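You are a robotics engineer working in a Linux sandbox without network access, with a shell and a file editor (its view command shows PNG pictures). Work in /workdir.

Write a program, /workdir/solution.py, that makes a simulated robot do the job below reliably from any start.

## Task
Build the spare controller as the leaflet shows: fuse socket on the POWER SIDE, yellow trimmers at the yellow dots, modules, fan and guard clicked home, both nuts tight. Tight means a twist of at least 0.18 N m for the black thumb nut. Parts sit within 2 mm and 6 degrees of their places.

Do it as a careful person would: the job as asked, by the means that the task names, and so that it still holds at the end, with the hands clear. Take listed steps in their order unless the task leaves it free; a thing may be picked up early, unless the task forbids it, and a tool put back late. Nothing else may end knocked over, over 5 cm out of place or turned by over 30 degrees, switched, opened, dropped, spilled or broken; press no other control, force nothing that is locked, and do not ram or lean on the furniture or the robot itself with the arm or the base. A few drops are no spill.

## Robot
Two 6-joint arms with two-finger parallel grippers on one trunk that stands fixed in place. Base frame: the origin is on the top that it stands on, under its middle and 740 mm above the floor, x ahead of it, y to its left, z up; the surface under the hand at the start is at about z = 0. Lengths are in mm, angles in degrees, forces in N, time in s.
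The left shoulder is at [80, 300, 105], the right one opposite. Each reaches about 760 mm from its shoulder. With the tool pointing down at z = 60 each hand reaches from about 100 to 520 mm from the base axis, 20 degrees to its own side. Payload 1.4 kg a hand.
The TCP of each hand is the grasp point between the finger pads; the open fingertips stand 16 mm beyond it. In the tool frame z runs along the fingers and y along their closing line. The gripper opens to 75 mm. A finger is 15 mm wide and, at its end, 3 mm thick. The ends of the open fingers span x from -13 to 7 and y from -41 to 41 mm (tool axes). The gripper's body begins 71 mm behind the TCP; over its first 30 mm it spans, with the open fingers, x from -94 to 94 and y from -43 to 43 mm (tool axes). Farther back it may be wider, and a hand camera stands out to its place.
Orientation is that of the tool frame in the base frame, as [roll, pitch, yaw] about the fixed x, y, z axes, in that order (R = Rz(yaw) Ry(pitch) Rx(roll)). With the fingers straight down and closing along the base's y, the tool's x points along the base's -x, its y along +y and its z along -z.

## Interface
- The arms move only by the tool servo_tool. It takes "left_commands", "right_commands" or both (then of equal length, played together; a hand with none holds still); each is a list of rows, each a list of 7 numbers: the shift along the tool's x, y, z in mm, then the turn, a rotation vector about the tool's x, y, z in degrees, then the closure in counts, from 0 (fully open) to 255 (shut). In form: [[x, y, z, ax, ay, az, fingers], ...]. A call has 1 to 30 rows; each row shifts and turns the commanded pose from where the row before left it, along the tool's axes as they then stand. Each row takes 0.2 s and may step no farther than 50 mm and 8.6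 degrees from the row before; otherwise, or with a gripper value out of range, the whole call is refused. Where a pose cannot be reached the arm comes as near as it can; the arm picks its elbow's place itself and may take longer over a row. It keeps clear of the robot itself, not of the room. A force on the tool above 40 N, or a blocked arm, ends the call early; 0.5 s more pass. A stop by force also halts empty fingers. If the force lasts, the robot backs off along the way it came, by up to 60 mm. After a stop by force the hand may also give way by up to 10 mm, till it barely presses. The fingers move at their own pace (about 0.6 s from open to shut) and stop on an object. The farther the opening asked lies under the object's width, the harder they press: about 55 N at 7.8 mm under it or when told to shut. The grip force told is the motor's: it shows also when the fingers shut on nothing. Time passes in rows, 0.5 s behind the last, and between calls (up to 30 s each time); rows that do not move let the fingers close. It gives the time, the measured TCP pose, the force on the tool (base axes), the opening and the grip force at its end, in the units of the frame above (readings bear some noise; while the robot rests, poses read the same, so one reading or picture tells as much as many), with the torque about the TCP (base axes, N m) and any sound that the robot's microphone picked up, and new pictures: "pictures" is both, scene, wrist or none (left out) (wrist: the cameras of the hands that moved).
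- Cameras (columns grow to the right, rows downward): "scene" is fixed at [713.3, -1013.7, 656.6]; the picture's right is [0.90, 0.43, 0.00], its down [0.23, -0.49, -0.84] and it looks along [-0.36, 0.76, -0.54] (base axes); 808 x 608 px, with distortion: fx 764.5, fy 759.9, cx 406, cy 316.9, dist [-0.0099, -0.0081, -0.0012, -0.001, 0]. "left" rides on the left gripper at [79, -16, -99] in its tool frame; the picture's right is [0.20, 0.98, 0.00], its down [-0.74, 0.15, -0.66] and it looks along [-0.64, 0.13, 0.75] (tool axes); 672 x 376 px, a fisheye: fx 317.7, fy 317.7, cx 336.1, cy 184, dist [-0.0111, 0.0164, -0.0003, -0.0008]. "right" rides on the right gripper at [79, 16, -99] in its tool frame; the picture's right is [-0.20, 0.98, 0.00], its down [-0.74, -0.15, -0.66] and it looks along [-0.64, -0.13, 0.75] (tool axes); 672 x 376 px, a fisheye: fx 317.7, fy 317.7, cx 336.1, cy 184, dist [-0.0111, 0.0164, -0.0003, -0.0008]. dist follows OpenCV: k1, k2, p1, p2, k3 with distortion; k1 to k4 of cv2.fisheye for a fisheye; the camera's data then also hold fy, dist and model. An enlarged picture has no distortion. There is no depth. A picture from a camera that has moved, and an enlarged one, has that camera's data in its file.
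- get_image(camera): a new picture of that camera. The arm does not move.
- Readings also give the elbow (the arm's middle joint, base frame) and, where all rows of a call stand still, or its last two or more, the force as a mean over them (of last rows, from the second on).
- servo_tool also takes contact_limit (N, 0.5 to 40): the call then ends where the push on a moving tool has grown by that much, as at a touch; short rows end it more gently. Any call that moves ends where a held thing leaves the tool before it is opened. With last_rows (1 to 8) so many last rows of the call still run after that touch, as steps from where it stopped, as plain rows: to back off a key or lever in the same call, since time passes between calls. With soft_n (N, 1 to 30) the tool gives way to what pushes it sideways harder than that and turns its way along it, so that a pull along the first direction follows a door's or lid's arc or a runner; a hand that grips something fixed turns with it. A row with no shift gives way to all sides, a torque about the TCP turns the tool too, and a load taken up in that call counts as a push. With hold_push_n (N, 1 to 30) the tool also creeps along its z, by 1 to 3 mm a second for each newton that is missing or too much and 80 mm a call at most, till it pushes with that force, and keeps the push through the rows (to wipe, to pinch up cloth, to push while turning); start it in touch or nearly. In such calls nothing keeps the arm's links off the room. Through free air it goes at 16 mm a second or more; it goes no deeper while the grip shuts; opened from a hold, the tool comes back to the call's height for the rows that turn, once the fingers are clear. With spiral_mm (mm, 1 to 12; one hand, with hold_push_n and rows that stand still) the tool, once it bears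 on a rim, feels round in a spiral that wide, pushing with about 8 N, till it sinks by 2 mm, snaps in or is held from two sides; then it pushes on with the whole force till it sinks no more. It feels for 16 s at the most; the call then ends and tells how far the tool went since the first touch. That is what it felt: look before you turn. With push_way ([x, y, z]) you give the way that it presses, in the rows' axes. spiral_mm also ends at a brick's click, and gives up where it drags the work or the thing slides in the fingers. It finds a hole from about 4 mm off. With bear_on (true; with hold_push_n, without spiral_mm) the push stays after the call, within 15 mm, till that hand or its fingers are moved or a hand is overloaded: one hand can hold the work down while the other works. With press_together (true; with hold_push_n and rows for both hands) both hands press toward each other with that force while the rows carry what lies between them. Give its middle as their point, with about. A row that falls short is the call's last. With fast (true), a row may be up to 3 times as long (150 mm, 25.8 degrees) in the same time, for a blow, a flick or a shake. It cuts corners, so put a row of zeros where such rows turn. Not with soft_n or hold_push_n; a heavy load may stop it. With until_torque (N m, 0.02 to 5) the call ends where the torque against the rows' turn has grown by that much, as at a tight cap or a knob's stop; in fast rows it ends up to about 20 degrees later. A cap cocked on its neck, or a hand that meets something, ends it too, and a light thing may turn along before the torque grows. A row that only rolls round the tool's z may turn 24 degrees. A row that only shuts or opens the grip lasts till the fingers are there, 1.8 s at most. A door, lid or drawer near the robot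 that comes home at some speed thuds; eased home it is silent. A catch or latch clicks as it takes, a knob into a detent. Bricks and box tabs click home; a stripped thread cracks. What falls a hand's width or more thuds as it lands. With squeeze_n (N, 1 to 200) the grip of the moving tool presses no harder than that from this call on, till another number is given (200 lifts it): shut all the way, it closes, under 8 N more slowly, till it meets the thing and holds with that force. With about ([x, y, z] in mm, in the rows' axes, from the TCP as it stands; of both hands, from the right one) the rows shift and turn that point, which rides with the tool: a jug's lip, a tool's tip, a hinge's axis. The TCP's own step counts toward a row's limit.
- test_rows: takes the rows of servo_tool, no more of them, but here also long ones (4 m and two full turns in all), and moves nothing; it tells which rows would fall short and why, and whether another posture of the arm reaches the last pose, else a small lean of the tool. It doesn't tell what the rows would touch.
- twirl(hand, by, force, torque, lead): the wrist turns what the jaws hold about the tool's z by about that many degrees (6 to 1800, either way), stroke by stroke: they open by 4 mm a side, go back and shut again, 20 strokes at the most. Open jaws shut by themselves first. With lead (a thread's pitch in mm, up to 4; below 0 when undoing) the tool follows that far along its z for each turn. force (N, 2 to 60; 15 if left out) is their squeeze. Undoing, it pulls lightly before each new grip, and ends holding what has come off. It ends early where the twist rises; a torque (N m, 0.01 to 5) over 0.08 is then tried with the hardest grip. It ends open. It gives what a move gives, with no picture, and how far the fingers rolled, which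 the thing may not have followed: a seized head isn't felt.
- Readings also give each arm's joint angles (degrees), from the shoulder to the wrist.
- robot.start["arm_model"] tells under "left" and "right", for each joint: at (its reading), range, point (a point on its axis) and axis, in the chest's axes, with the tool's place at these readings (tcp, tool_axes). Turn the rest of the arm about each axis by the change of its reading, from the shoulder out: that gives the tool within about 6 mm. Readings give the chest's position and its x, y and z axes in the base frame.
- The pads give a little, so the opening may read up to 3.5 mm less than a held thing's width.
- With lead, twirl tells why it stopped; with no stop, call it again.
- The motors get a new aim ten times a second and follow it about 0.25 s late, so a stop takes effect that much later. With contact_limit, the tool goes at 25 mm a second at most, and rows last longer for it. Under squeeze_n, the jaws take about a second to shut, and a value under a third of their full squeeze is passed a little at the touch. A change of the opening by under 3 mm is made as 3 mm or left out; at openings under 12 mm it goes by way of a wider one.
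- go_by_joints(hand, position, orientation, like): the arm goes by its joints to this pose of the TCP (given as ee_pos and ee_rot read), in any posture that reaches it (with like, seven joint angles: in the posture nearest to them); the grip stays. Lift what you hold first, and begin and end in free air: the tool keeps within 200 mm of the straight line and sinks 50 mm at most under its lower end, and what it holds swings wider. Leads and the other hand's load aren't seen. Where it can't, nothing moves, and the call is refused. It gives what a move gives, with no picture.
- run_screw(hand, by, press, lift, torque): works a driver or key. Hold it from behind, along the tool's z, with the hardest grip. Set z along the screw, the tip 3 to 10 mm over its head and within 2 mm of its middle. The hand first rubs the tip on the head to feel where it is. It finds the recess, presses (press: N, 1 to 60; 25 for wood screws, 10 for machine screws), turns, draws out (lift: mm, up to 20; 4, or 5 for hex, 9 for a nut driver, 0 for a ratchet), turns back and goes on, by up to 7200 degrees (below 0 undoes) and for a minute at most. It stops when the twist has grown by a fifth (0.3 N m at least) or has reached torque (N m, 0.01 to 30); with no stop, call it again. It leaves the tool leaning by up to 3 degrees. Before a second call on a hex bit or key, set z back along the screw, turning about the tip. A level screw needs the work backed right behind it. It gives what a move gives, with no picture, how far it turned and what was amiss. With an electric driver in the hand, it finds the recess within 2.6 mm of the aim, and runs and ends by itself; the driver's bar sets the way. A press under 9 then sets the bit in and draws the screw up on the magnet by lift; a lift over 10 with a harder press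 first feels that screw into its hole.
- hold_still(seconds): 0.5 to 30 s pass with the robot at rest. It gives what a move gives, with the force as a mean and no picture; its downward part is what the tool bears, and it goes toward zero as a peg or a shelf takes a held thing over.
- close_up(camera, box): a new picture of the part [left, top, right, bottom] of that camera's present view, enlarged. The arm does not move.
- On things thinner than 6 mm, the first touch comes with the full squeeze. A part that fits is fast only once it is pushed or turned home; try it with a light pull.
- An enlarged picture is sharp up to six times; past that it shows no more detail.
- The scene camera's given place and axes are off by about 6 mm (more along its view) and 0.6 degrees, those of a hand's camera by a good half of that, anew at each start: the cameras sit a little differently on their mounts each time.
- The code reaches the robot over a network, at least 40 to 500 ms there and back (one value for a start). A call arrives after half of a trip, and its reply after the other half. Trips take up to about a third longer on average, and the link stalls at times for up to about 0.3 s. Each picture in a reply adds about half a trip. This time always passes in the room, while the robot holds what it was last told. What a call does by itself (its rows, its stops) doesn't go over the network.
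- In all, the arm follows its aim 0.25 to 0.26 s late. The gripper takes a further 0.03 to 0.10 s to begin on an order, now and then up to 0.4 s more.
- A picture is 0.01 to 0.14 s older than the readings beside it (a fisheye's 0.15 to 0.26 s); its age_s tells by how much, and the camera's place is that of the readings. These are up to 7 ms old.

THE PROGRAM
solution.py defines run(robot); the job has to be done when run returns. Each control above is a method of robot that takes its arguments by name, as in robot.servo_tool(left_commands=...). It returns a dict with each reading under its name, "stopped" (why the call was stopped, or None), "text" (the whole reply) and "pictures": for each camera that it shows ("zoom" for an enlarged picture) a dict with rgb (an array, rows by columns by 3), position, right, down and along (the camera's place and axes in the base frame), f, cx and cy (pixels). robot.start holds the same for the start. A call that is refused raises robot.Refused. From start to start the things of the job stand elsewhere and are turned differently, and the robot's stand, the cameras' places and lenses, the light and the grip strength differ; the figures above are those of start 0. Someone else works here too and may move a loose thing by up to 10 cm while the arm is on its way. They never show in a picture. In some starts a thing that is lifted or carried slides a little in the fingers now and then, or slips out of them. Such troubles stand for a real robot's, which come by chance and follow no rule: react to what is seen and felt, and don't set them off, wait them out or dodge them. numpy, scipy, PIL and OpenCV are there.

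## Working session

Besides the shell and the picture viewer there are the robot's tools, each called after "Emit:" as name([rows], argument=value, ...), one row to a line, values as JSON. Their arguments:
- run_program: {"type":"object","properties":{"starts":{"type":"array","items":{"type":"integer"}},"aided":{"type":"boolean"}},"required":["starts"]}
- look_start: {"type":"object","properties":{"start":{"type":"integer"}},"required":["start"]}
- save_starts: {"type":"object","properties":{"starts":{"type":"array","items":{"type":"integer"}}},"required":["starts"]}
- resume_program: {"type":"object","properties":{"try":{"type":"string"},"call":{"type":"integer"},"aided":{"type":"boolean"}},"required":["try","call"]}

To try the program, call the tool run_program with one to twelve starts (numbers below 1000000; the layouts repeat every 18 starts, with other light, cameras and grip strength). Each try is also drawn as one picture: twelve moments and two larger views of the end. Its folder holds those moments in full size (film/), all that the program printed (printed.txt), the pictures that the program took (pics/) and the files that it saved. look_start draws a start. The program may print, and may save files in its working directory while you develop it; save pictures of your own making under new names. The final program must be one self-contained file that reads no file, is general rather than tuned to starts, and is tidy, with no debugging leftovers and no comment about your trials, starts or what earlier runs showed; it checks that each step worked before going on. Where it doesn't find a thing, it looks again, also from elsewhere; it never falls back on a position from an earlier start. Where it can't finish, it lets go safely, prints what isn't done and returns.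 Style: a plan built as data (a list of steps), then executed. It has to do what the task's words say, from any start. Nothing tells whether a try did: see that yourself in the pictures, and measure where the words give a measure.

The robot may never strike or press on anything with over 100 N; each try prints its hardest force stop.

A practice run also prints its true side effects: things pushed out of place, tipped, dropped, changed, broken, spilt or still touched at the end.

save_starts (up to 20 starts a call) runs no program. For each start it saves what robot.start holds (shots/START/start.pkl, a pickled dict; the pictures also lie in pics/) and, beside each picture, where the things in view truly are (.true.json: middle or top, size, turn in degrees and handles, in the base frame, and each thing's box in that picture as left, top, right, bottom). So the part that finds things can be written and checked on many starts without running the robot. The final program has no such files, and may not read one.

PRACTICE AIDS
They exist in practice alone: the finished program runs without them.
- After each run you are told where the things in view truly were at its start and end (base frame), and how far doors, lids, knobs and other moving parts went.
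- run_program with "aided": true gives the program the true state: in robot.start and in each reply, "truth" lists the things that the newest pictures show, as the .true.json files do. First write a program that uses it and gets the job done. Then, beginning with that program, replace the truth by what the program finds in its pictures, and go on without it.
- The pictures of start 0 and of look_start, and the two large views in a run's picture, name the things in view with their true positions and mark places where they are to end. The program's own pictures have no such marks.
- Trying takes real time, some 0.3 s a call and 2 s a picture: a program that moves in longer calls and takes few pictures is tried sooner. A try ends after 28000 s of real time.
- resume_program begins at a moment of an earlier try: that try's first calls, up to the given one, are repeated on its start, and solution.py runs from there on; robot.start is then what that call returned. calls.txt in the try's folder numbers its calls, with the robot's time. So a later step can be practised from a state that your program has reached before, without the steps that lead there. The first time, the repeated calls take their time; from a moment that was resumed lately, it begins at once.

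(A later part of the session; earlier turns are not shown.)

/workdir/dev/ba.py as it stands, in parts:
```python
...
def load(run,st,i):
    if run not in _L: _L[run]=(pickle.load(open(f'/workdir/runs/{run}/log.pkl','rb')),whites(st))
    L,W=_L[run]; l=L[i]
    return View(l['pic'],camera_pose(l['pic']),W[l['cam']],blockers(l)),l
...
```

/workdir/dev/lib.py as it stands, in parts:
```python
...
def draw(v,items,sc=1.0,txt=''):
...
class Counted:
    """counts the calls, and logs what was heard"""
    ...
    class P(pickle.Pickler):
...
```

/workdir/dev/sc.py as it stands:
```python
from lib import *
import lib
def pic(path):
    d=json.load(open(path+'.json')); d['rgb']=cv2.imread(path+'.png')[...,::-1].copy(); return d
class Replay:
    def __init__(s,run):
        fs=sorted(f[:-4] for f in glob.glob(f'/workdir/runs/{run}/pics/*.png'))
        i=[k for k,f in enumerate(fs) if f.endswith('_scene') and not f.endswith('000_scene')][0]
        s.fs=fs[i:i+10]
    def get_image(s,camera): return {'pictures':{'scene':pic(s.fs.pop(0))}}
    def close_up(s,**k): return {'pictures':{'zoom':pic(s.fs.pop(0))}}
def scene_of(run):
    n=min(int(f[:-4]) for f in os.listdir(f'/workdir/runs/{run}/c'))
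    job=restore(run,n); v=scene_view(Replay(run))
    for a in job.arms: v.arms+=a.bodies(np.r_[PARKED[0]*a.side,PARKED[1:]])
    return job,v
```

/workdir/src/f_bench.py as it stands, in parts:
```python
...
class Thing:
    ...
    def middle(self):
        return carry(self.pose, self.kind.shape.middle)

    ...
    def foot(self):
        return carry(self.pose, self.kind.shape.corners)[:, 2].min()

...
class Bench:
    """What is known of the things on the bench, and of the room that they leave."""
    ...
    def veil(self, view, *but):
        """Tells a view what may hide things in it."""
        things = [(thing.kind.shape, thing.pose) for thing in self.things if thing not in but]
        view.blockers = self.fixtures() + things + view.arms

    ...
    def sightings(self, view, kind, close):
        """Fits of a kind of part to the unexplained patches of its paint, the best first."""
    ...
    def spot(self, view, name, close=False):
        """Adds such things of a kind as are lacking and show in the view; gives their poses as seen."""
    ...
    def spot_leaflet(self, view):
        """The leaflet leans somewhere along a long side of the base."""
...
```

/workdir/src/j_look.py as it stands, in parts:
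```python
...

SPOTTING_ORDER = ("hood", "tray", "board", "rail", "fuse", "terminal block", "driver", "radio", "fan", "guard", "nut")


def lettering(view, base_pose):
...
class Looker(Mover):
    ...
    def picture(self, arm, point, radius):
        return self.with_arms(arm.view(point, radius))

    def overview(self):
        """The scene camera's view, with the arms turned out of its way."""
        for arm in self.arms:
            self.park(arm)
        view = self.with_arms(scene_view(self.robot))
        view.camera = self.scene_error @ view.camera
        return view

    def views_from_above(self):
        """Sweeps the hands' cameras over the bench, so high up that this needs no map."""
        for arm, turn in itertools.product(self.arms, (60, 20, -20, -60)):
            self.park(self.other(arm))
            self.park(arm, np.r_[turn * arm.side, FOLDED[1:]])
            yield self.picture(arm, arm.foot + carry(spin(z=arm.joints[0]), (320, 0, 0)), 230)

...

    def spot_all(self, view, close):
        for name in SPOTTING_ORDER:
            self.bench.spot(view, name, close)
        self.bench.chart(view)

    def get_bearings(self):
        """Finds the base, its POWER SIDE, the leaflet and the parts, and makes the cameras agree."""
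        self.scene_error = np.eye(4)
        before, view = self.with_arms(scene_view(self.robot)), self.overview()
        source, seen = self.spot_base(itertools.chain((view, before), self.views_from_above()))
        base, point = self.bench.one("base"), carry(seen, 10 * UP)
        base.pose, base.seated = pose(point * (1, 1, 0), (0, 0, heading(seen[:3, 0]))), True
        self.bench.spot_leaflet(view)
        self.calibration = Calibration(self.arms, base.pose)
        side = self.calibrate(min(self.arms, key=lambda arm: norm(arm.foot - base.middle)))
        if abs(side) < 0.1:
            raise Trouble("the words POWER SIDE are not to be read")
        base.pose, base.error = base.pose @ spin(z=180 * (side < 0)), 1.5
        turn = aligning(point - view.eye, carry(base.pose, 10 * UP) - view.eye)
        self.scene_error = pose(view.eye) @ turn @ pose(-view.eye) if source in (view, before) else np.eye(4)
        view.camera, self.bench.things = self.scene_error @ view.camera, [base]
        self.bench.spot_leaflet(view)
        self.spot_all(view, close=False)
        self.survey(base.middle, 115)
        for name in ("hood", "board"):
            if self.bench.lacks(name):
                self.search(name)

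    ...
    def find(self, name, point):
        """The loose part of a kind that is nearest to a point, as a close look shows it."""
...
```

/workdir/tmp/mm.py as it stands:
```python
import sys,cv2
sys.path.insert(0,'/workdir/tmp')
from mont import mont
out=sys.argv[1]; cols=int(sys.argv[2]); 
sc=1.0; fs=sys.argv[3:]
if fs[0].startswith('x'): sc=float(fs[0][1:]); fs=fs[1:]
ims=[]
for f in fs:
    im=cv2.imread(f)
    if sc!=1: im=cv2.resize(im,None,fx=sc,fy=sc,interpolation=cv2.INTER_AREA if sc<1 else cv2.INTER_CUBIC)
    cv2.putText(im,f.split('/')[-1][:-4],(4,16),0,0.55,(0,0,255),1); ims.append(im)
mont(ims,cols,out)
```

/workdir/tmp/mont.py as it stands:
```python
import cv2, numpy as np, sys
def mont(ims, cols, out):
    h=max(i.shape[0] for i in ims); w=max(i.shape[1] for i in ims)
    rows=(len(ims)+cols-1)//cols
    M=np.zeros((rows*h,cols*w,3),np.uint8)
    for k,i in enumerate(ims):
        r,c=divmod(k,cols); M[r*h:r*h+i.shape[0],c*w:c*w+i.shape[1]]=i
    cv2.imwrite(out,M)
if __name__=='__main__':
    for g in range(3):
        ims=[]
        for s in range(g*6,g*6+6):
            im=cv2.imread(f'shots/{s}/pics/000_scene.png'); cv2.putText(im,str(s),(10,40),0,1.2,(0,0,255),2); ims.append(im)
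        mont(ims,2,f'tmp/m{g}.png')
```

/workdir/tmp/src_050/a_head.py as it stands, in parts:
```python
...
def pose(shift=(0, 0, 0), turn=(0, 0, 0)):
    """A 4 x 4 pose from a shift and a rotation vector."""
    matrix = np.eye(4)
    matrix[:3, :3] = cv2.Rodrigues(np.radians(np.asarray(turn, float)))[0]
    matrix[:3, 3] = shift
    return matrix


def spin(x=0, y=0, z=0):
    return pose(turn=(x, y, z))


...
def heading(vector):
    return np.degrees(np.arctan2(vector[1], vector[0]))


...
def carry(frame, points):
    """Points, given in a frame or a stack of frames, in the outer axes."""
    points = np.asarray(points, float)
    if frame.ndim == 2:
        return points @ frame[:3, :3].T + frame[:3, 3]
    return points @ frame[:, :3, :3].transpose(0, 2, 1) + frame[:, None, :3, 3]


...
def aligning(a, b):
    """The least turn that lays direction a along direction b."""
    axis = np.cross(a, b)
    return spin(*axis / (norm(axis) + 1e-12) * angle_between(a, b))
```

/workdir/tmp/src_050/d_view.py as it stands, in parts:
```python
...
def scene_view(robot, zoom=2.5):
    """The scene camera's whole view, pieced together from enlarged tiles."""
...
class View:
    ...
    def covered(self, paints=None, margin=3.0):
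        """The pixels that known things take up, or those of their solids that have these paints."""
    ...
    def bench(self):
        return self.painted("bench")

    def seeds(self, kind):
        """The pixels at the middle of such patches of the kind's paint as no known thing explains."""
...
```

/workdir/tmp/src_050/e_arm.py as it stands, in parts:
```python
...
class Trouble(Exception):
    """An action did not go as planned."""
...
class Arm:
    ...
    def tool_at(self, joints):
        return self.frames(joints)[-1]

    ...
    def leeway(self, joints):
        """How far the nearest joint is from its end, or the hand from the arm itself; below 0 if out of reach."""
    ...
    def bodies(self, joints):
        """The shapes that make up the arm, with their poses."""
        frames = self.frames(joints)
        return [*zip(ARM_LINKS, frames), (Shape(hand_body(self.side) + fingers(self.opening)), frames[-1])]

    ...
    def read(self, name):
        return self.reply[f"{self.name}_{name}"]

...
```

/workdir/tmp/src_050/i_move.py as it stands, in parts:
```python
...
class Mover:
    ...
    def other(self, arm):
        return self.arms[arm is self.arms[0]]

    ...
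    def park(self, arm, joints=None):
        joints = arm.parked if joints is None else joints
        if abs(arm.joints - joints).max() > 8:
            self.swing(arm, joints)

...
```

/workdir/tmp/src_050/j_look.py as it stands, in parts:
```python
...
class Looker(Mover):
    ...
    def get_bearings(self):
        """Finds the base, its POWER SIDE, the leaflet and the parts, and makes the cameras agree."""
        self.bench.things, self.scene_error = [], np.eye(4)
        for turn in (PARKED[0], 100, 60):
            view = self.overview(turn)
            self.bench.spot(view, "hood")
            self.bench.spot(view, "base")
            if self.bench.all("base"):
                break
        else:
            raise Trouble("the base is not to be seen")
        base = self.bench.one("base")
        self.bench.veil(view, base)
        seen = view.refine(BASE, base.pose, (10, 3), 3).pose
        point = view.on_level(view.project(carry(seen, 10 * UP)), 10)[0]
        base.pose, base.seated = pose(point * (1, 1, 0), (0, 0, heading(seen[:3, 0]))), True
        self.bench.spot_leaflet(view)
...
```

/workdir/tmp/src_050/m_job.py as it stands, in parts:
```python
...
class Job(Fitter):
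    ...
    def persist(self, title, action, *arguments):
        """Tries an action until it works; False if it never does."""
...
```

Emit:
run_program(starts=[137,119,118,123,132])

```text
start 137: the program ran to its end; ended at 119 s after 83 calls; force stops 0; side effects: none; picture: runs/052_start137/film.png
truly, at the start (base frame, mm): circuit board middle [138.0, 111.0, 10.0], turned 88.0 degrees; blue hood middle [385.0, 349.0, 23.0], turned -83.0 degrees; motor driver middle [463.0, -218.0, 8.0], turned -82.0 degrees; motor driver middle [149.0, -6.0, 8.0], turned -174.0 degrees; motor driver middle [460.0, -285.0, 8.0], turned 175.0 degrees; motor driver middle [103.0, -56.0, 8.0], turned -154.0 degrees; red fuse middle [361.0, -64.0, 4.0], turned 137.0 degrees; terminal block middle [475.0, -39.0, 7.0], turned -132.0 degrees; radio module middle [155.0, -110.0, 8.0], turned 161.0 degrees; black fan middle [436.0, -109.0, 10.0], turned 170.0 degrees; white fan guard middle [382.0, -337.0, 5.0], turned 111.0 degrees; black thumb nut middle [418.0, 102.0, 8.0], turned -90.0 degrees; black thumb nut middle [451.0, 23.0, 8.0], turned 155.0 degrees; t-shaped letter middle [345.0, -455.0, 9.0], turned 175.0 degrees; l-shaped letter middle [260.0, -455.0, 9.0], turned 80.0 degrees; o-shaped letter middle [430.0, -535.0, 9.0], turned -70.0 degrees
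truly, at the end (base frame, mm): circuit board middle [138.0, 111.0, 10.0], turned 88.0 degrees; blue hood middle [385.0, 349.0, 23.0], turned -83.0 degrees; motor driver middle [463.0, -218.0, 8.0], turned -82.0 degrees; motor driver middle [234.0, -72.0, 8.0], turned 163.0 degrees; motor driver middle [149.0, -6.0, 8.0], turned -174.0 degrees; motor driver middle [460.0, -285.0, 8.0], turned 175.0 degrees; motor driver middle [103.0, -56.0, 8.0], turned -154.0 degrees; red fuse middle [361.0, -64.0, 4.0], turned 137.0 degrees; terminal block middle [475.0, -39.0, 7.0], turned -132.0 degrees; radio module middle [155.0, -110.0, 8.0], turned 161.0 degrees; black fan middle [436.0, -109.0, 10.0], turned 170.0 degrees; white fan guard middle [382.0, -337.0, 5.0], turned 111.0 degrees; black thumb nut middle [418.0, 102.0, 8.0], turned -90.0 degrees; black thumb nut middle [451.0, 23.0, 8.0], turned 155.0 degrees; orange cable clip middle [65.0, 695.0, 13.0], turned -90.0 degrees
bearings: the base is not to be seen
bearings: the base is not to be seen
False

start 119: the program ran to its end; ended at 114 s after 83 calls; force stops 0; side effects: none; picture: runs/052_start119/film.png
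truly, at the start (base frame, mm): circuit board middle [138.0, 111.0, 10.0], turned 88.0 degrees; blue hood middle [385.0, 349.0, 23.0], turned -83.0 degrees; motor driver middle [463.0, -218.0, 8.0], turned -82.0 degrees; motor driver middle [234.0, -72.0, 8.0], turned 163.0 degrees; motor driver middle [149.0, -6.0, 8.0], turned -174.0 degrees; motor driver middle [460.0, -285.0, 8.0], turned 175.0 degrees; motor driver middle [103.0, -56.0, 8.0], turned -154.0 degrees; red fuse middle [361.0, -64.0, 4.0], turned 137.0 degrees; terminal block middle [475.0, -39.0, 7.0], turned -132.0 degrees; radio module middle [155.0, -110.0, 8.0], turned 161.0 degrees; black fan middle [436.0, -109.0, 10.0], turned 170.0 degrees; white fan guard middle [382.0, -337.0, 5.0], turned 111.0 degrees; black thumb nut middle [418.0, 102.0, 8.0], turned -90.0 degrees; black thumb nut middle [451.0, 23.0, 8.0], turned 155.0 degrees; t-shaped letter middle [345.0, -455.0, 9.0], turned 175.0 degrees; l-shaped letter middle [260.0, -455.0, 9.0], turned 80.0 degrees
truly, at the end (base frame, mm): circuit board middle [138.0, 111.0, 10.0], turned 88.0 degrees; blue hood middle [385.0, 349.0, 23.0], turned -83.0 degrees; motor driver middle [463.0, -218.0, 8.0], turned -82.0 degrees; motor driver middle [234.0, -72.0, 8.0], turned 163.0 degrees; motor driver middle [149.0, -6.0, 8.0], turned -174.0 degrees; motor driver middle [460.0, -285.0, 8.0], turned 175.0 degrees; motor driver middle [103.0, -56.0, 8.0], turned -154.0 degrees; red fuse middle [361.0, -64.0, 4.0], turned 137.0 degrees; terminal block middle [475.0, -39.0, 7.0], turned -132.0 degrees; radio module middle [155.0, -110.0, 8.0], turned 161.0 degrees; black fan middle [436.0, -109.0, 10.0], turned 170.0 degrees; white fan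 guard middle [382.0, -337.0, 5.0], turned 111.0 degrees; black thumb nut middle [418.0, 102.0, 8.0], turned -90.0 degrees; black thumb nut middle [451.0, 23.0, 8.0], turned 155.0 degrees
bearings: the base is not to be seen
bearings: the base is not to be seen
False

start 118: the program ran to its end; ended at 109 s after 83 calls; force stops 0; side effects: none; picture: runs/052_start118/film.png
truly, at the start (base frame, mm): circuit board middle [306.0, 707.0, 15.0], turned 91.0 degrees; blue hood middle [472.0, 662.0, 23.0], turned -127.0 degrees; motor driver middle [218.0, 181.0, 8.0], turned -75.0 degrees; motor driver middle [559.0, 39.0, 8.0], turned 113.0 degrees; motor driver middle [277.0, 300.0, 12.0], turned 39.0 degrees; motor driver middle [401.0, 134.0, 8.0], turned 149.0 degrees; motor driver middle [195.0, 7.0, 8.0], turned 140.0 degrees; red fuse middle [230.0, 242.0, 4.0], turned -11.0 degrees; terminal block middle [406.0, 281.0, 7.0], turned 169.0 degrees; radio module middle [168.0, 101.0, 8.0], turned 58.0 degrees; black fan middle [436.0, 207.0, 10.0], turned 172.0 degrees; white fan guard middle [393.0, 34.0, 5.0], turned 98.0 degrees; black thumb nut middle [416.0, 496.0, 8.0], turned -156.0 degrees; black thumb nut middle [464.0, 320.0, 8.0], turned 21.0 degrees; o-shaped letter middle [430.0, -235.0, 9.0], turned -70.0 degrees; e-shaped letter middle [345.0, -235.0, 9.0], turned -115.0 degrees
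truly, at the end (base frame, mm): circuit board middle [306.0, 707.0, 15.0], turned 91.0 degrees; blue hood middle [472.0, 662.0, 23.0], turned -127.0 degrees; motor driver middle [218.0, 181.0, 8.0], turned -75.0 degrees; motor driver middle [559.0, 39.0, 8.0], turned 113.0 degrees; motor driver middle [277.0, 300.0, 12.0], turned 39.0 degrees; motor driver middle [401.0, 134.0, 8.0], turned 149.0 degrees; motor driver middle [195.0, 7.0, 8.0], turned 140.0 degrees; red fuse middle [230.0, 242.0, 4.0], turned -11.0 degrees; terminal block middle [406.0, 281.0, 7.0], turned 169.0 degrees; radio module middle [168.0, 101.0, 8.0], turned 58.0 degrees; black fan middle [436.0, 207.0, 10.0], turned 172.0 degrees; white fan guard middle [393.0, 34.0, 5.0], turned 98.0 degrees; black thumb nut middle [416.0, 496.0, 8.0], turned -156.0 degrees; black thumb nut middle [464.0, 320.0, 8.0], turned 21.0 degrees; l-shaped letter middle [260.0, -155.0, 9.0], turned 80.0 degrees; h-shaped letter middle [260.0, -235.0, 9.0], turned -104.0 degrees
bearings: the base is not to be seen
bearings: the base is not to be seen
False
hood [516. 784.  26.] 5.0

start 123: the program ran to its end; ended at 117 s after 84 calls; force stops 0; side effects: none; picture: runs/052_start123/film.png
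truly, at the start (base frame, mm): circuit board middle [166.0, -94.0, 20.0], turned -20.0 degrees; blue hood middle [377.0, 158.0, 23.0], turned -160.0 degrees; motor driver middle [438.0, -413.0, 8.0], turned 84.0 degrees; motor driver middle [455.0, -605.0, 8.0], turned 144.0 degrees; motor driver middle [511.0, -538.0, 8.0], turned 147.0 degrees; motor driver middle [348.0, -378.0, 8.0], turned 84.0 degrees; motor driver middle [593.0, -585.0, 8.0], turned 130.0 degrees; red fuse middle [374.0, -543.0, 4.0], turned -4.0 degrees; terminal block middle [381.0, -286.0, 11.0], turned 170.0 degrees; radio module middle [670.0, -512.0, 8.0], turned -37.0 degrees; black fan middle [559.0, -292.0, 10.0], turned -97.0 degrees; white fan guard middle [660.0, -401.0, 5.0], turned -22.0 degrees; black thumb nut middle [470.0, -123.0, 8.0], turned 57.0 degrees; black thumb nut middle [486.0, -187.0, 8.0], turned 75.0 degrees; leaflet middle [644.0, -62.0, 133.0], turned -47.0 degrees
truly, at the end (base frame, mm): circuit board middle [166.0, -94.0, 20.0], turned -20.0 degrees; blue hood middle [377.0, 158.0, 23.0], turned -160.0 degrees; motor driver middle [438.0, -413.0, 8.0], turned 84.0 degrees; motor driver middle [455.0, -605.0, 8.0], turned 144.0 degrees; motor driver middle [511.0, -538.0, 8.0], turned 147.0 degrees; motor driver middle [348.0, -378.0, 8.0], turned 84.0 degrees; motor driver middle [593.0, -585.0, 8.0], turned 130.0 degrees; red fuse middle [374.0, -543.0, 4.0], turned -4.0 degrees; terminal block middle [381.0, -286.0, 11.0], turned 170.0 degrees; radio module middle [670.0, -512.0, 8.0], turned -37.0 degrees; black fan middle [559.0, -292.0, 10.0], turned -97.0 degrees; white fan guard middle [660.0, -401.0, 5.0], turned -22.0 degrees; black thumb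 nut middle [470.0, -123.0, 8.0], turned 57.0 degrees; black thumb nut middle [486.0, -187.0, 8.0], turned 75.0 degrees; leaflet middle [-192.0, 487.0, 133.0], turned -45.0 degrees
bearings: the base is not to be seen
bearings: the base is not to be seen
False

start 132: the program ran to its end; ended at 102 s after 83 calls; force stops 0; side effects: none; picture: runs/052_start132/film.png
truly, at the start (base frame, mm): circuit board middle [159.0, 655.0, 10.0], turned -82.0 degrees; blue hood middle [414.0, 862.0, 23.0], turned 74.0 degrees; motor driver middle [419.0, 338.0, 8.0], turned 144.0 degrees; motor driver middle [378.0, 264.0, 8.0], turned -99.0 degrees; motor driver middle [383.0, 555.0, 8.0], turned -51.0 degrees; motor driver middle [280.0, 500.0, 12.0], turned 84.0 degrees; motor driver middle [373.0, 139.0, 8.0], turned -50.0 degrees; red fuse middle [104.0, 430.0, 4.0], turned 59.0 degrees; terminal block middle [465.0, 621.0, 7.0], turned -151.0 degrees; radio module middle [205.0, 180.0, 8.0], turned 169.0 degrees; black fan middle [376.0, 419.0, 10.0], turned -69.0 degrees; white fan guard middle [478.0, 200.0, 5.0], turned 88.0 degrees; black thumb nut middle [389.0, 613.0, 8.0], turned 41.0 degrees; black thumb nut middle [474.0, 510.0, 8.0], turned 98.0 degrees; routed sign board middle [295.0, -300.0, 9.0], turned -90.0 degrees; leaflet middle [599.0, -300.0, 133.0], turned -90.0 degrees
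truly, at the end (base frame, mm): circuit board middle [159.0, 655.0, 10.0], turned -82.0 degrees; blue hood middle [414.0, 862.0, 23.0], turned 74.0 degrees; motor driver middle [419.0, 338.0, 8.0], turned 144.0 degrees; motor driver middle [378.0, 264.0, 8.0], turned -99.0 degrees; motor driver middle [383.0, 555.0, 8.0], turned -51.0 degrees; motor driver middle [280.0, 500.0, 12.0], turned 84.0 degrees; motor driver middle [373.0, 139.0, 8.0], turned -50.0 degrees; red fuse middle [104.0, 430.0, 4.0], turned 59.0 degrees; terminal block middle [465.0, 621.0, 7.0], turned -151.0 degrees; radio module middle [205.0, 180.0, 8.0], turned 169.0 degrees; black fan middle [376.0, 419.0, 10.0], turned -69.0 degrees; white fan guard middle [478.0, 200.0, 5.0], turned 88.0 degrees; black thumb nut middle [389.0, 613.0, 8.0], turned 41.0 degrees; black thumb nut middle [474.0, 510.0, 8.0], turned 98.0 degrees; h-shaped letter middle [260.0, -35.0, 9.0], turned -104.0 degrees; l-shaped letter middle [260.0, 45.0, 9.0], turned 80.0 degrees
bearings: the base is not to be seen
bearings: the base is not to be seen
False
hood [426. 854.  23.] 5.0
```

```bash
cd /workdir/runs/052_start119; ls pics | grep png | tr '\n' ' '; cd pics; f=$(ls | grep zoom.png | sed -n 19,26p); python /workdir/tmp/mm.py /workdir/tmp/a.png 4 x0.7 $f; cat $(echo $f | cut -d' ' -f4 | sed s/png/json/); cat ../log.txt | cut -c1-150 | head
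```

```text
000_left.png 000_right.png 000_scene.png 001_scene.png 002_zoom.png 003_zoom.png 004_zoom.png 005_zoom.png 006_zoom.png 007_zoom.png 008_zoom.png 009_zoom.png 010_zoom.png 017_scene.png 018_zoom.png 019_zoom.png 020_zoom.png 021_zoom.png 022_zoom.png 023_zoom.png 024_zoom.png 025_zoom.png 026_zoom.png 030_zoom.png 032_zoom.png 035_zoom.png 038_zoom.png 043_zoom.png 046_zoom.png 048_zoom.png 051_zoom.png 052_scene.png 053_zoom.png 054_zoom.png 055_zoom.png 056_zoom.png 057_zoom.png 058_zoom.png 059_zoom.png 060_zoom.png 061_zoom.png 064_scene.png 065_zoom.png 066_zoom.png 067_zoom.png 068_zoom.png 069_zoom.png 070_zoom.png 071_zoom.png 072_zoom.png 073_zoom.png 077_zoom.png 079_zoom.png 082_zoom.png 085_zoom.png 090_zoom.png 093_zoom.png 095_zoom.png 098_zoom.png {"position": [87.9, 215.0, 398.6], "right": [0.7949, 0.5852, -0.16], "down": [0.067, 0.1774, 0.9819], "along": [0.6031, -0.7912, 0.1019], "f": 573.6, "cx": 218.3, "cy": 438.4, "age_s": 0.204}43 TROUBLE bearings  the base is not to be seen @ persist>get_bearings><lambda>>spot_base
83 TROUBLE bearings  the base is not to be seen @ persist>get_bearings><lambda>>spot_base
```

View /workdir/tmp/a.png

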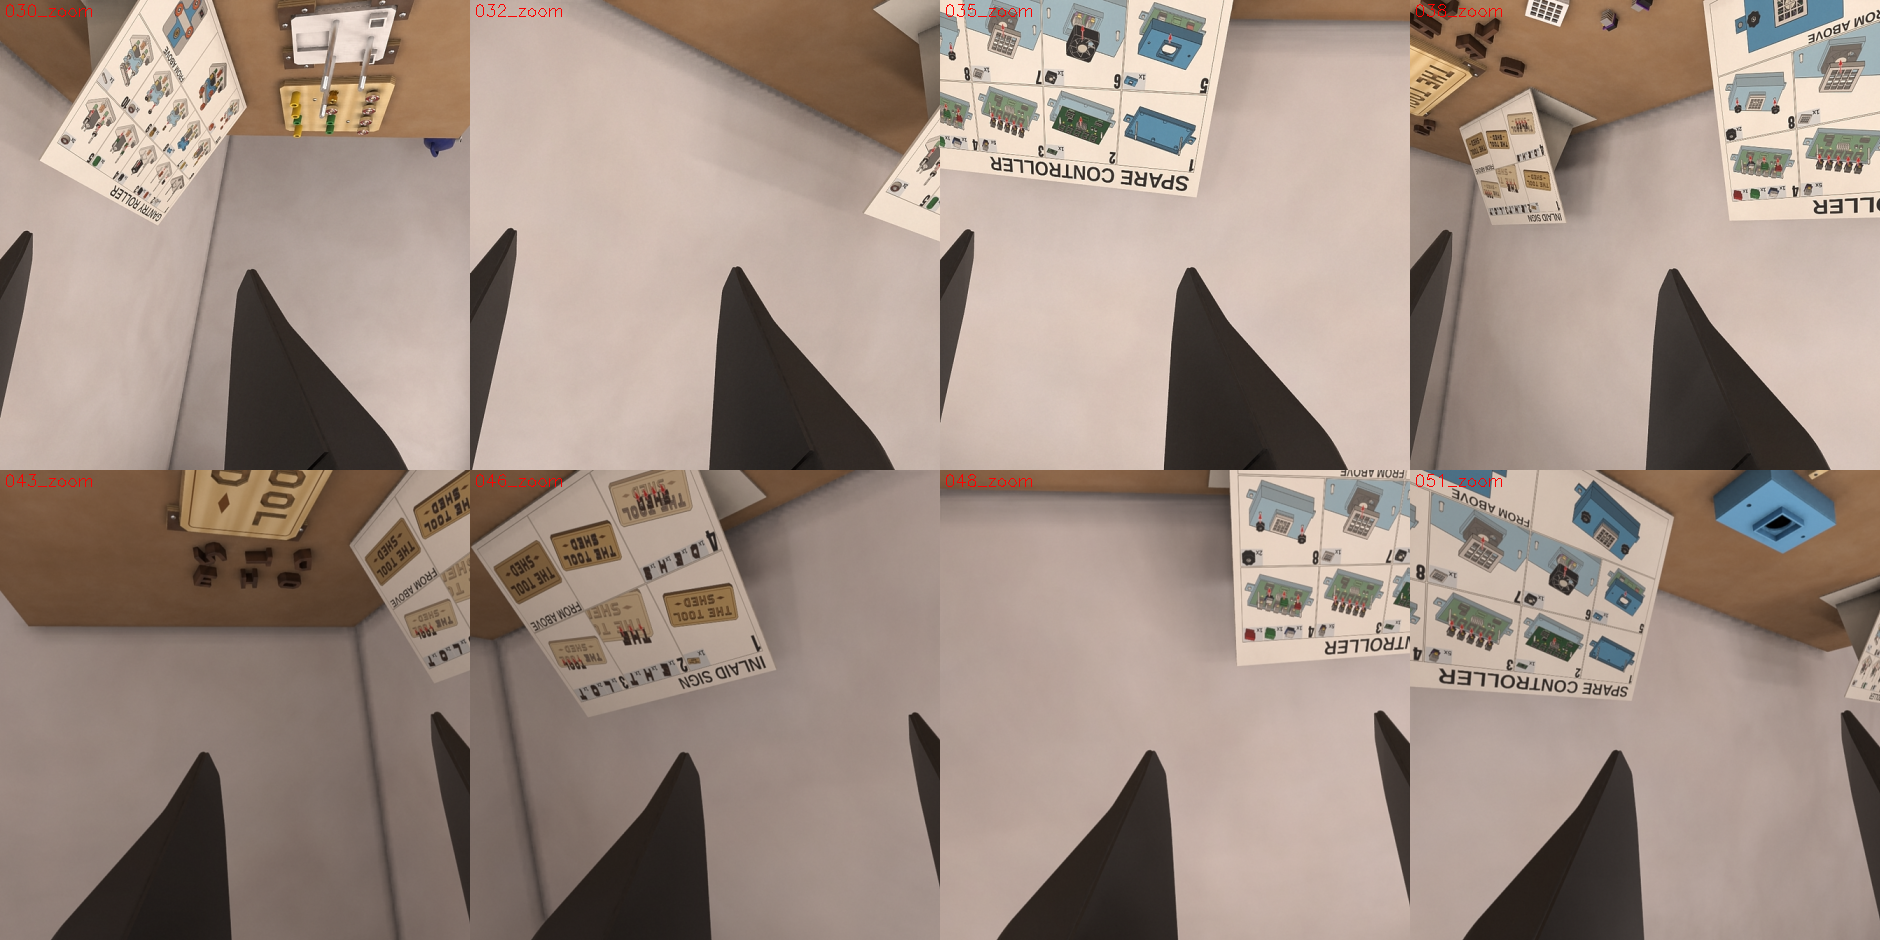

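```bash
cd /workdir; cat > tmp/t43.py <<'E'
import sys; sys.path.insert(0,'/workdir/dev')
from sc import *
class R: pass
r=R(); r.start=pickle.load(open('/workdir/shots/11/start.pkl','rb')); arms=[Arm(r,h) for h in('left','right')]
a=arms[0]; rng=np.random.default_rng(0)
J=np.c_[np.zeros(200000),rng.uniform(-20,40,200000),rng.uniform(40,110,200000),rng.uniform(40,84,200000),rng.uniform(-80,80,200000),rng.uniform(-112,112,200000)].round()
T=a.tool_at(J); C=T@a.mount; ray=C[:,:3,:3]@np.array([0,-.22,.975]); P=C[:,:3,3]-ray*(C[:,2,3]/ray[:,2])[:,None]
rr=norm(P[:,:2]-a.foot[:2],axis=1); low=carry(T,HAND_BALLS[:,:3])[:,:,2].min(1)
ok=(ray[:,2]<0)&(abs(rr-320)<30)&(T[:,2,3]>300)&(low>300)
for i in np.flatnonzero(ok)[np.argsort(ray[ok,2])][:8]: print(J[i],'tool',T[i,:3,3].round(),'cam',C[i,:3,3].round(),'ray',ray[i].round(2),'P',(P[i]-a.foot).round(),a.leeway(J[i]))
run='052_start137'
b=Bench(arms); v=scene_view(Replay(run))
import re
st=pickle.load(open('/workdir/shots/11/start.pkl','rb'))
print([a.joints for a in arms])
for a in arms: v.arms+=a.bodies(a.joints)
for n in('hood','base'):
    b.veil(v); print(n,[s.round() for s in v.seeds(KINDS[n])])
    fs=b.sightings(v,KINDS[n],False)
    for f in fs[:3]: print('  ',f.edges,f.paints,f.shown,f.pose[:3,3])
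    b.spot(v,n)
im=draw(v,[(BASE,f.pose,(0,255,255)) for f in fs[:2]],1); im[v.covered(margin=0)]//=2
cv2.imwrite('/workdir/tmp/a.png',im[620:1120,650:1450])
E
python tmp/t43.py
```

```text
[array([-0.48, 25.29, 75.84, 79.66,  0.41, -0.48]), array([ 0.36, 26.13, 73.58, 81.69, -0.31,  0.46])]
hood [array([912., 847.]), array([1411.,  901.]), array([983., 969.]), array([1397.,  808.]), array([440., 783.])]
   0.9072916206970094 0.8852068970919446 1.0 [404.86 331.54  -5.41]
   0.9038953759306891 0.8852115365088965 1.0 [404.96 331.68  -5.47]
   0.306931880806504 0.51917740274007 0.9148629148629148 [609.65 -25.33  -0.71]
base [array([1411.,  901.]), array([983., 969.]), array([1397.,  808.]), array([440., 783.])]
   0.5461021171322147 0.7417859657157936 0.5127701375245579 [398.25 330.82  -0.71]
   0.32557579516517926 0.6698632494242736 0.6328125 [636.74  17.83  -0.14]
   0.33725720529847514 0.48256348958737055 0.8071570576540755 [589.53 -38.59  -1.59]
```

View /workdir/tmp/a.png

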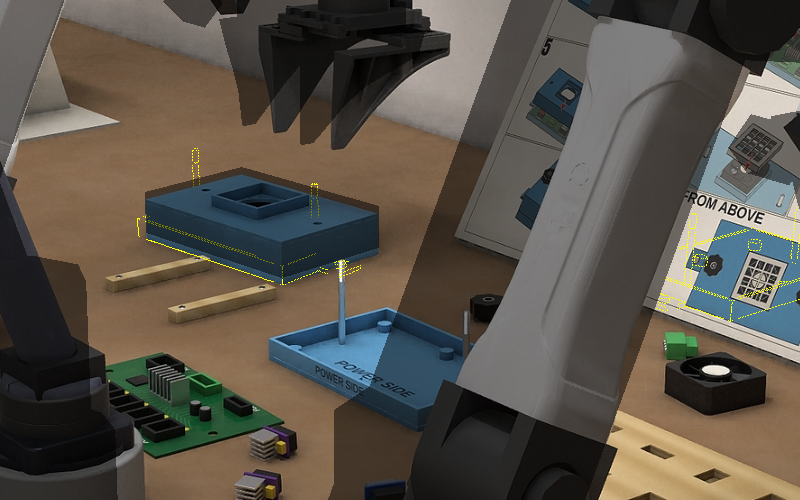

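```bash
cd /workdir; cat > tmp/t44.py <<'E'
import sys; sys.path.insert(0,'/workdir/dev')
from sc import *
class R: pass
r=R(); r.start=pickle.load(open('/workdir/shots/11/start.pkl','rb')); arms=[Arm(r,h) for h in('left','right')]
a=arms[0]; rng=np.random.default_rng(0); N=300000
J=np.c_[np.zeros(N),rng.uniform(-20,50,N),rng.uniform(40,110,N),rng.uniform(40,84,N),rng.uniform(-80,80,N),rng.uniform(-112,112,N)].round()
T=a.tool_at(J); low=carry(T,HAND_BALLS[:,:3])[:,:,2].min(1)
ok=(T[:,2,3]>295)&(low>295); J,T=J[ok],T[ok]; C=T@a.mount; print(len(J))
# patch: r 150..480, lateral +-130, at azimuth az
best=[]
for az in range(-90,91,10):
    P=a.foot+carry(spin(z=az),[(x,y,0) for x in (150,260,370,480) for y in(-140,0,140)])
    S=carry(inv(C),P); ang=np.arctan2(norm(S[...,:2],axis=-1),S[...,2]); px=317.7*ang[...,None]*S[...,:2]/norm(S[...,:2],axis=-1)[...,None]
    m=np.minimum(np.minimum(300-abs(px[...,0]),px[...,1]+184),np.where(abs(px[...,0])<190,20,120)-px[...,1])
    good=(m>0).sum(1)+np.clip(m.min(1),-200,20)/100
    for i in np.argsort(-good)[:1]: print(az,J[i],good[i].round(2),'tool',T[i,:3,3].round(),'cam',C[i,:3,3].round(),(m[i]>0).astype(int))
E
python tmp/t44.py
```

```text
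98263
-90 [   0.  -10.   83.   83.   35. -106.] 10.99 tool [338. 170. 329.] cam [322. 168. 455.] [1 1 0 1 1 1 1 1 1 1 1 1]
-80 [   0.  -12.   79.   83.   29. -110.] 10.97 tool [340. 183. 349.] cam [317. 171. 474.] [1 1 0 1 1 1 1 1 1 1 1 1]
-70 [   0.  -11.   78.   83.   30. -103.] 10.9 tool [339. 180. 350.] cam [307. 165. 472.] [1 1 0 1 1 1 1 1 1 1 1 1]
-60 [  0. -18.  81.  77.  29. 110.] 10.96 tool [355. 256. 347.] cam [334. 373. 391.] [1 1 1 1 1 1 0 1 1 1 1 1]
-50 [  0. -18.  81.  77.  29. 110.] 12.06 tool [355. 256. 347.] cam [334. 373. 391.] [1 1 1 1 1 1 1 1 1 1 1 1]
-40 [  0. -18.  73.  83.  22. 109.] 12.13 tool [338. 276. 374.] cam [305. 387. 427.] [1 1 1 1 1 1 1 1 1 1 1 1]
-30 [  0.  -5.  67.  83.  11. 104.] 12.11 tool [395. 310. 341.] cam [351. 408. 410.] [1 1 1 1 1 1 1 1 1 1 1 1]
-20 [ 0. -7. 68. 82.  1. 96.] 12.07 tool [382. 341. 349.] cam [317. 423. 421.] [1 1 1 1 1 1 1 1 1 1 1 1]
-10 [ 0. -9. 74. 78. -4. 94.] 12.08 tool [380. 355. 336.] cam [310. 428. 413.] [1 1 1 1 1 1 1 1 1 1 1 1]
0 [  0. -15.  71.  83. -16.  86.] 12.09 tool [324. 388. 377.] cam [232. 436. 451.] [1 1 1 1 1 1 1 1 1 1 1 1]
10 [  0. -11.  63.  83.   6. -74.] 12.11 tool [343. 241. 388.] cam [264. 171. 458.] [1 1 1 1 1 1 1 1 1 1 1 1]
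20 [  0. -19.  69.  81.  -4. -76.] 12.12 tool [319. 269. 391.] cam [247. 182. 449.] [1 1 1 1 1 1 1 1 1 1 1 1]
30 [  0. -13.  68.  83. -12. -79.] 12.11 tool [345. 292. 364.] cam [292. 193. 423.] [1 1 1 1 1 1 1 1 1 1 1 1]
40 [  0. -12.  76.  83. -20. -88.] 12.12 tool [351. 316. 318.] cam [327. 207. 380.] [1 1 1 1 1 1 1 1 1 1 1 1]
50 [  0. -10.  65.  84. -30. -92.] 12.08 tool [359. 345. 375.] cam [343. 228. 422.] [1 1 1 1 1 1 1 1 1 1 1 1]
60 [  0. -19.  82.  82. -37. -99.] 12.2 tool [324. 365. 332.] cam [329. 246. 376.] [1 1 1 1 1 1 1 1 1 1 1 1]
70 [   0.  -19.   87.   82.  -52. -105.] 12.02 tool [314. 405. 326.] cam [343. 283. 347.] [1 1 1 1 1 1 1 1 1 1 1 1]
80 [   0.  -19.   87.   82.  -52. -105.] 12.05 tool [314. 405. 326.] cam [343. 283. 347.] [1 1 1 1 1 1 1 1 1 1 1 1]
90 [  0. -10.  91.  84. -46. 106.] 10.98 tool [320. 449. 312.] cam [293. 434. 436.] [0 1 1 1 1 1 1 1 1 1 1 1]
```

```bash
cd /workdir/tmp; python - <<'E'
from sub import sub
s=open('/workdir/src/j_look.py').read()
a=s.index('    def views_from_above'); b=s.index('    def spot_all')
s=s[:a]+'''    def sweep_for_base(self):
        """Looks for the base with the hands' cameras, from so high up that this needs no map."""
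        for arm, turn in itertools.product(self.arms, (50, 15, -20, -55)):
            self.park(self.other(arm))
            self.park(arm, np.r_[turn, LOOKOUT] * (arm.side, 1, 1, 1, arm.side, arm.side))
            view = self.picture(arm, arm.foot + carry(spin(z=turn * arm.side), (320, 0, 0)), 230)
            self.bench.spot(view, "hood")
            if seen := self.bench.spot(view, "base"):
                return seen
        raise Trouble("the base is not to be seen")

'''+s[b:]
a=s.index('        self.scene_error = np.eye(4)\n        before'); b=s.index('        self.bench.spot_leaflet(view)\n        self.calibration')
s=s[:a]+'''        self.bench.things, self.scene_error = [], np.eye(4)
        view = self.overview()
        hoods, bases = self.bench.spot(view, "hood"), self.bench.spot(view, "base")
        seen = (bases or self.sweep_for_base())[0]
        base = self.bench.one("base")
        base.pose, base.seated = pose(seen[:3, 3] * (1, 1, 0), (0, 0, heading(seen[:3, 0]))), True
'''+s[b:]
a=s.index('        turn = aligning(point - view.eye'); b=s.index('        view.camera, self.bench.things')
s=s[:a]+'''        if bases or hoods:
            mark = base if bases else self.find("hood", base.middle)
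            turn = aligning(carry((bases or hoods)[0], 10 * UP) - view.eye, carry(mark.pose, 10 * UP) - view.eye)
            self.scene_error = pose(view.eye) @ turn @ pose(-view.eye)
'''+s[b:]
s=s.replace('''"fan", "guard", "nut")
''','''"fan", "guard", "nut")
LOOKOUT = (-15, 71, 83, -16, 86)    # the left arm's joints past the first, for its camera to look down from high up
''',1)
open('/workdir/src/j_look.py','w').write(s)
E
cd ..; sed -n '/def get_bearings/,/def calibrate/p' src/j_look.py; cat > solution.py <<'E'
import sys; sys.path.insert(0,'/workdir/dev')
import lib, os
def run(robot):
    job=lib.Job(lib.Counted(robot)); s=int(os.getcwd().split('start')[1])
    if s!=137:
        old=job.bench.spot
        job.bench.spot=lambda view,name,close=False: [] if name=='base' and view.size[0]>1500 else old(view,name,close)
    lib.ATTEMPTS=2
    print(job.persist('bearings',job.get_bearings))
    print([(t.kind.name,t.middle[:2].round().tolist(),t.error) for t in job.bench.things])
E
```

```text
    def get_bearings(self):
        """Finds the base, its POWER SIDE, the leaflet and the parts, and makes the cameras agree."""
        self.bench.things, self.scene_error = [], np.eye(4)
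        view = self.overview()
        hoods, bases = self.bench.spot(view, "hood"), self.bench.spot(view, "base")
        seen = (bases or self.sweep_for_base())[0]
        base = self.bench.one("base")
        base.pose, base.seated = pose(seen[:3, 3] * (1, 1, 0), (0, 0, heading(seen[:3, 0]))), True
        self.bench.spot_leaflet(view)
        self.calibration = Calibration(self.arms, base.pose)
        side = self.calibrate(min(self.arms, key=lambda arm: norm(arm.foot - base.middle)))
        if abs(side) < 0.1:
            raise Trouble("the words POWER SIDE are not to be read")
        base.pose, base.error = base.pose @ spin(z=180 * (side < 0)), 1.5
        if bases or hoods:
            mark = base if bases else self.find("hood", base.middle)
            turn = aligning(carry((bases or hoods)[0], 10 * UP) - view.eye, carry(mark.pose, 10 * UP) - view.eye)
            self.scene_error = pose(view.eye) @ turn @ pose(-view.eye)
        view.camera, self.bench.things = self.scene_error @ view.camera, [base]
        self.bench.spot_leaflet(view)
        self.spot_all(view, close=False)
        self.survey(base.middle, 115)
        for name in ("hood", "board"):
            if self.bench.lacks(name):
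                self.search(name)

    def calibrate(self, arm):
```

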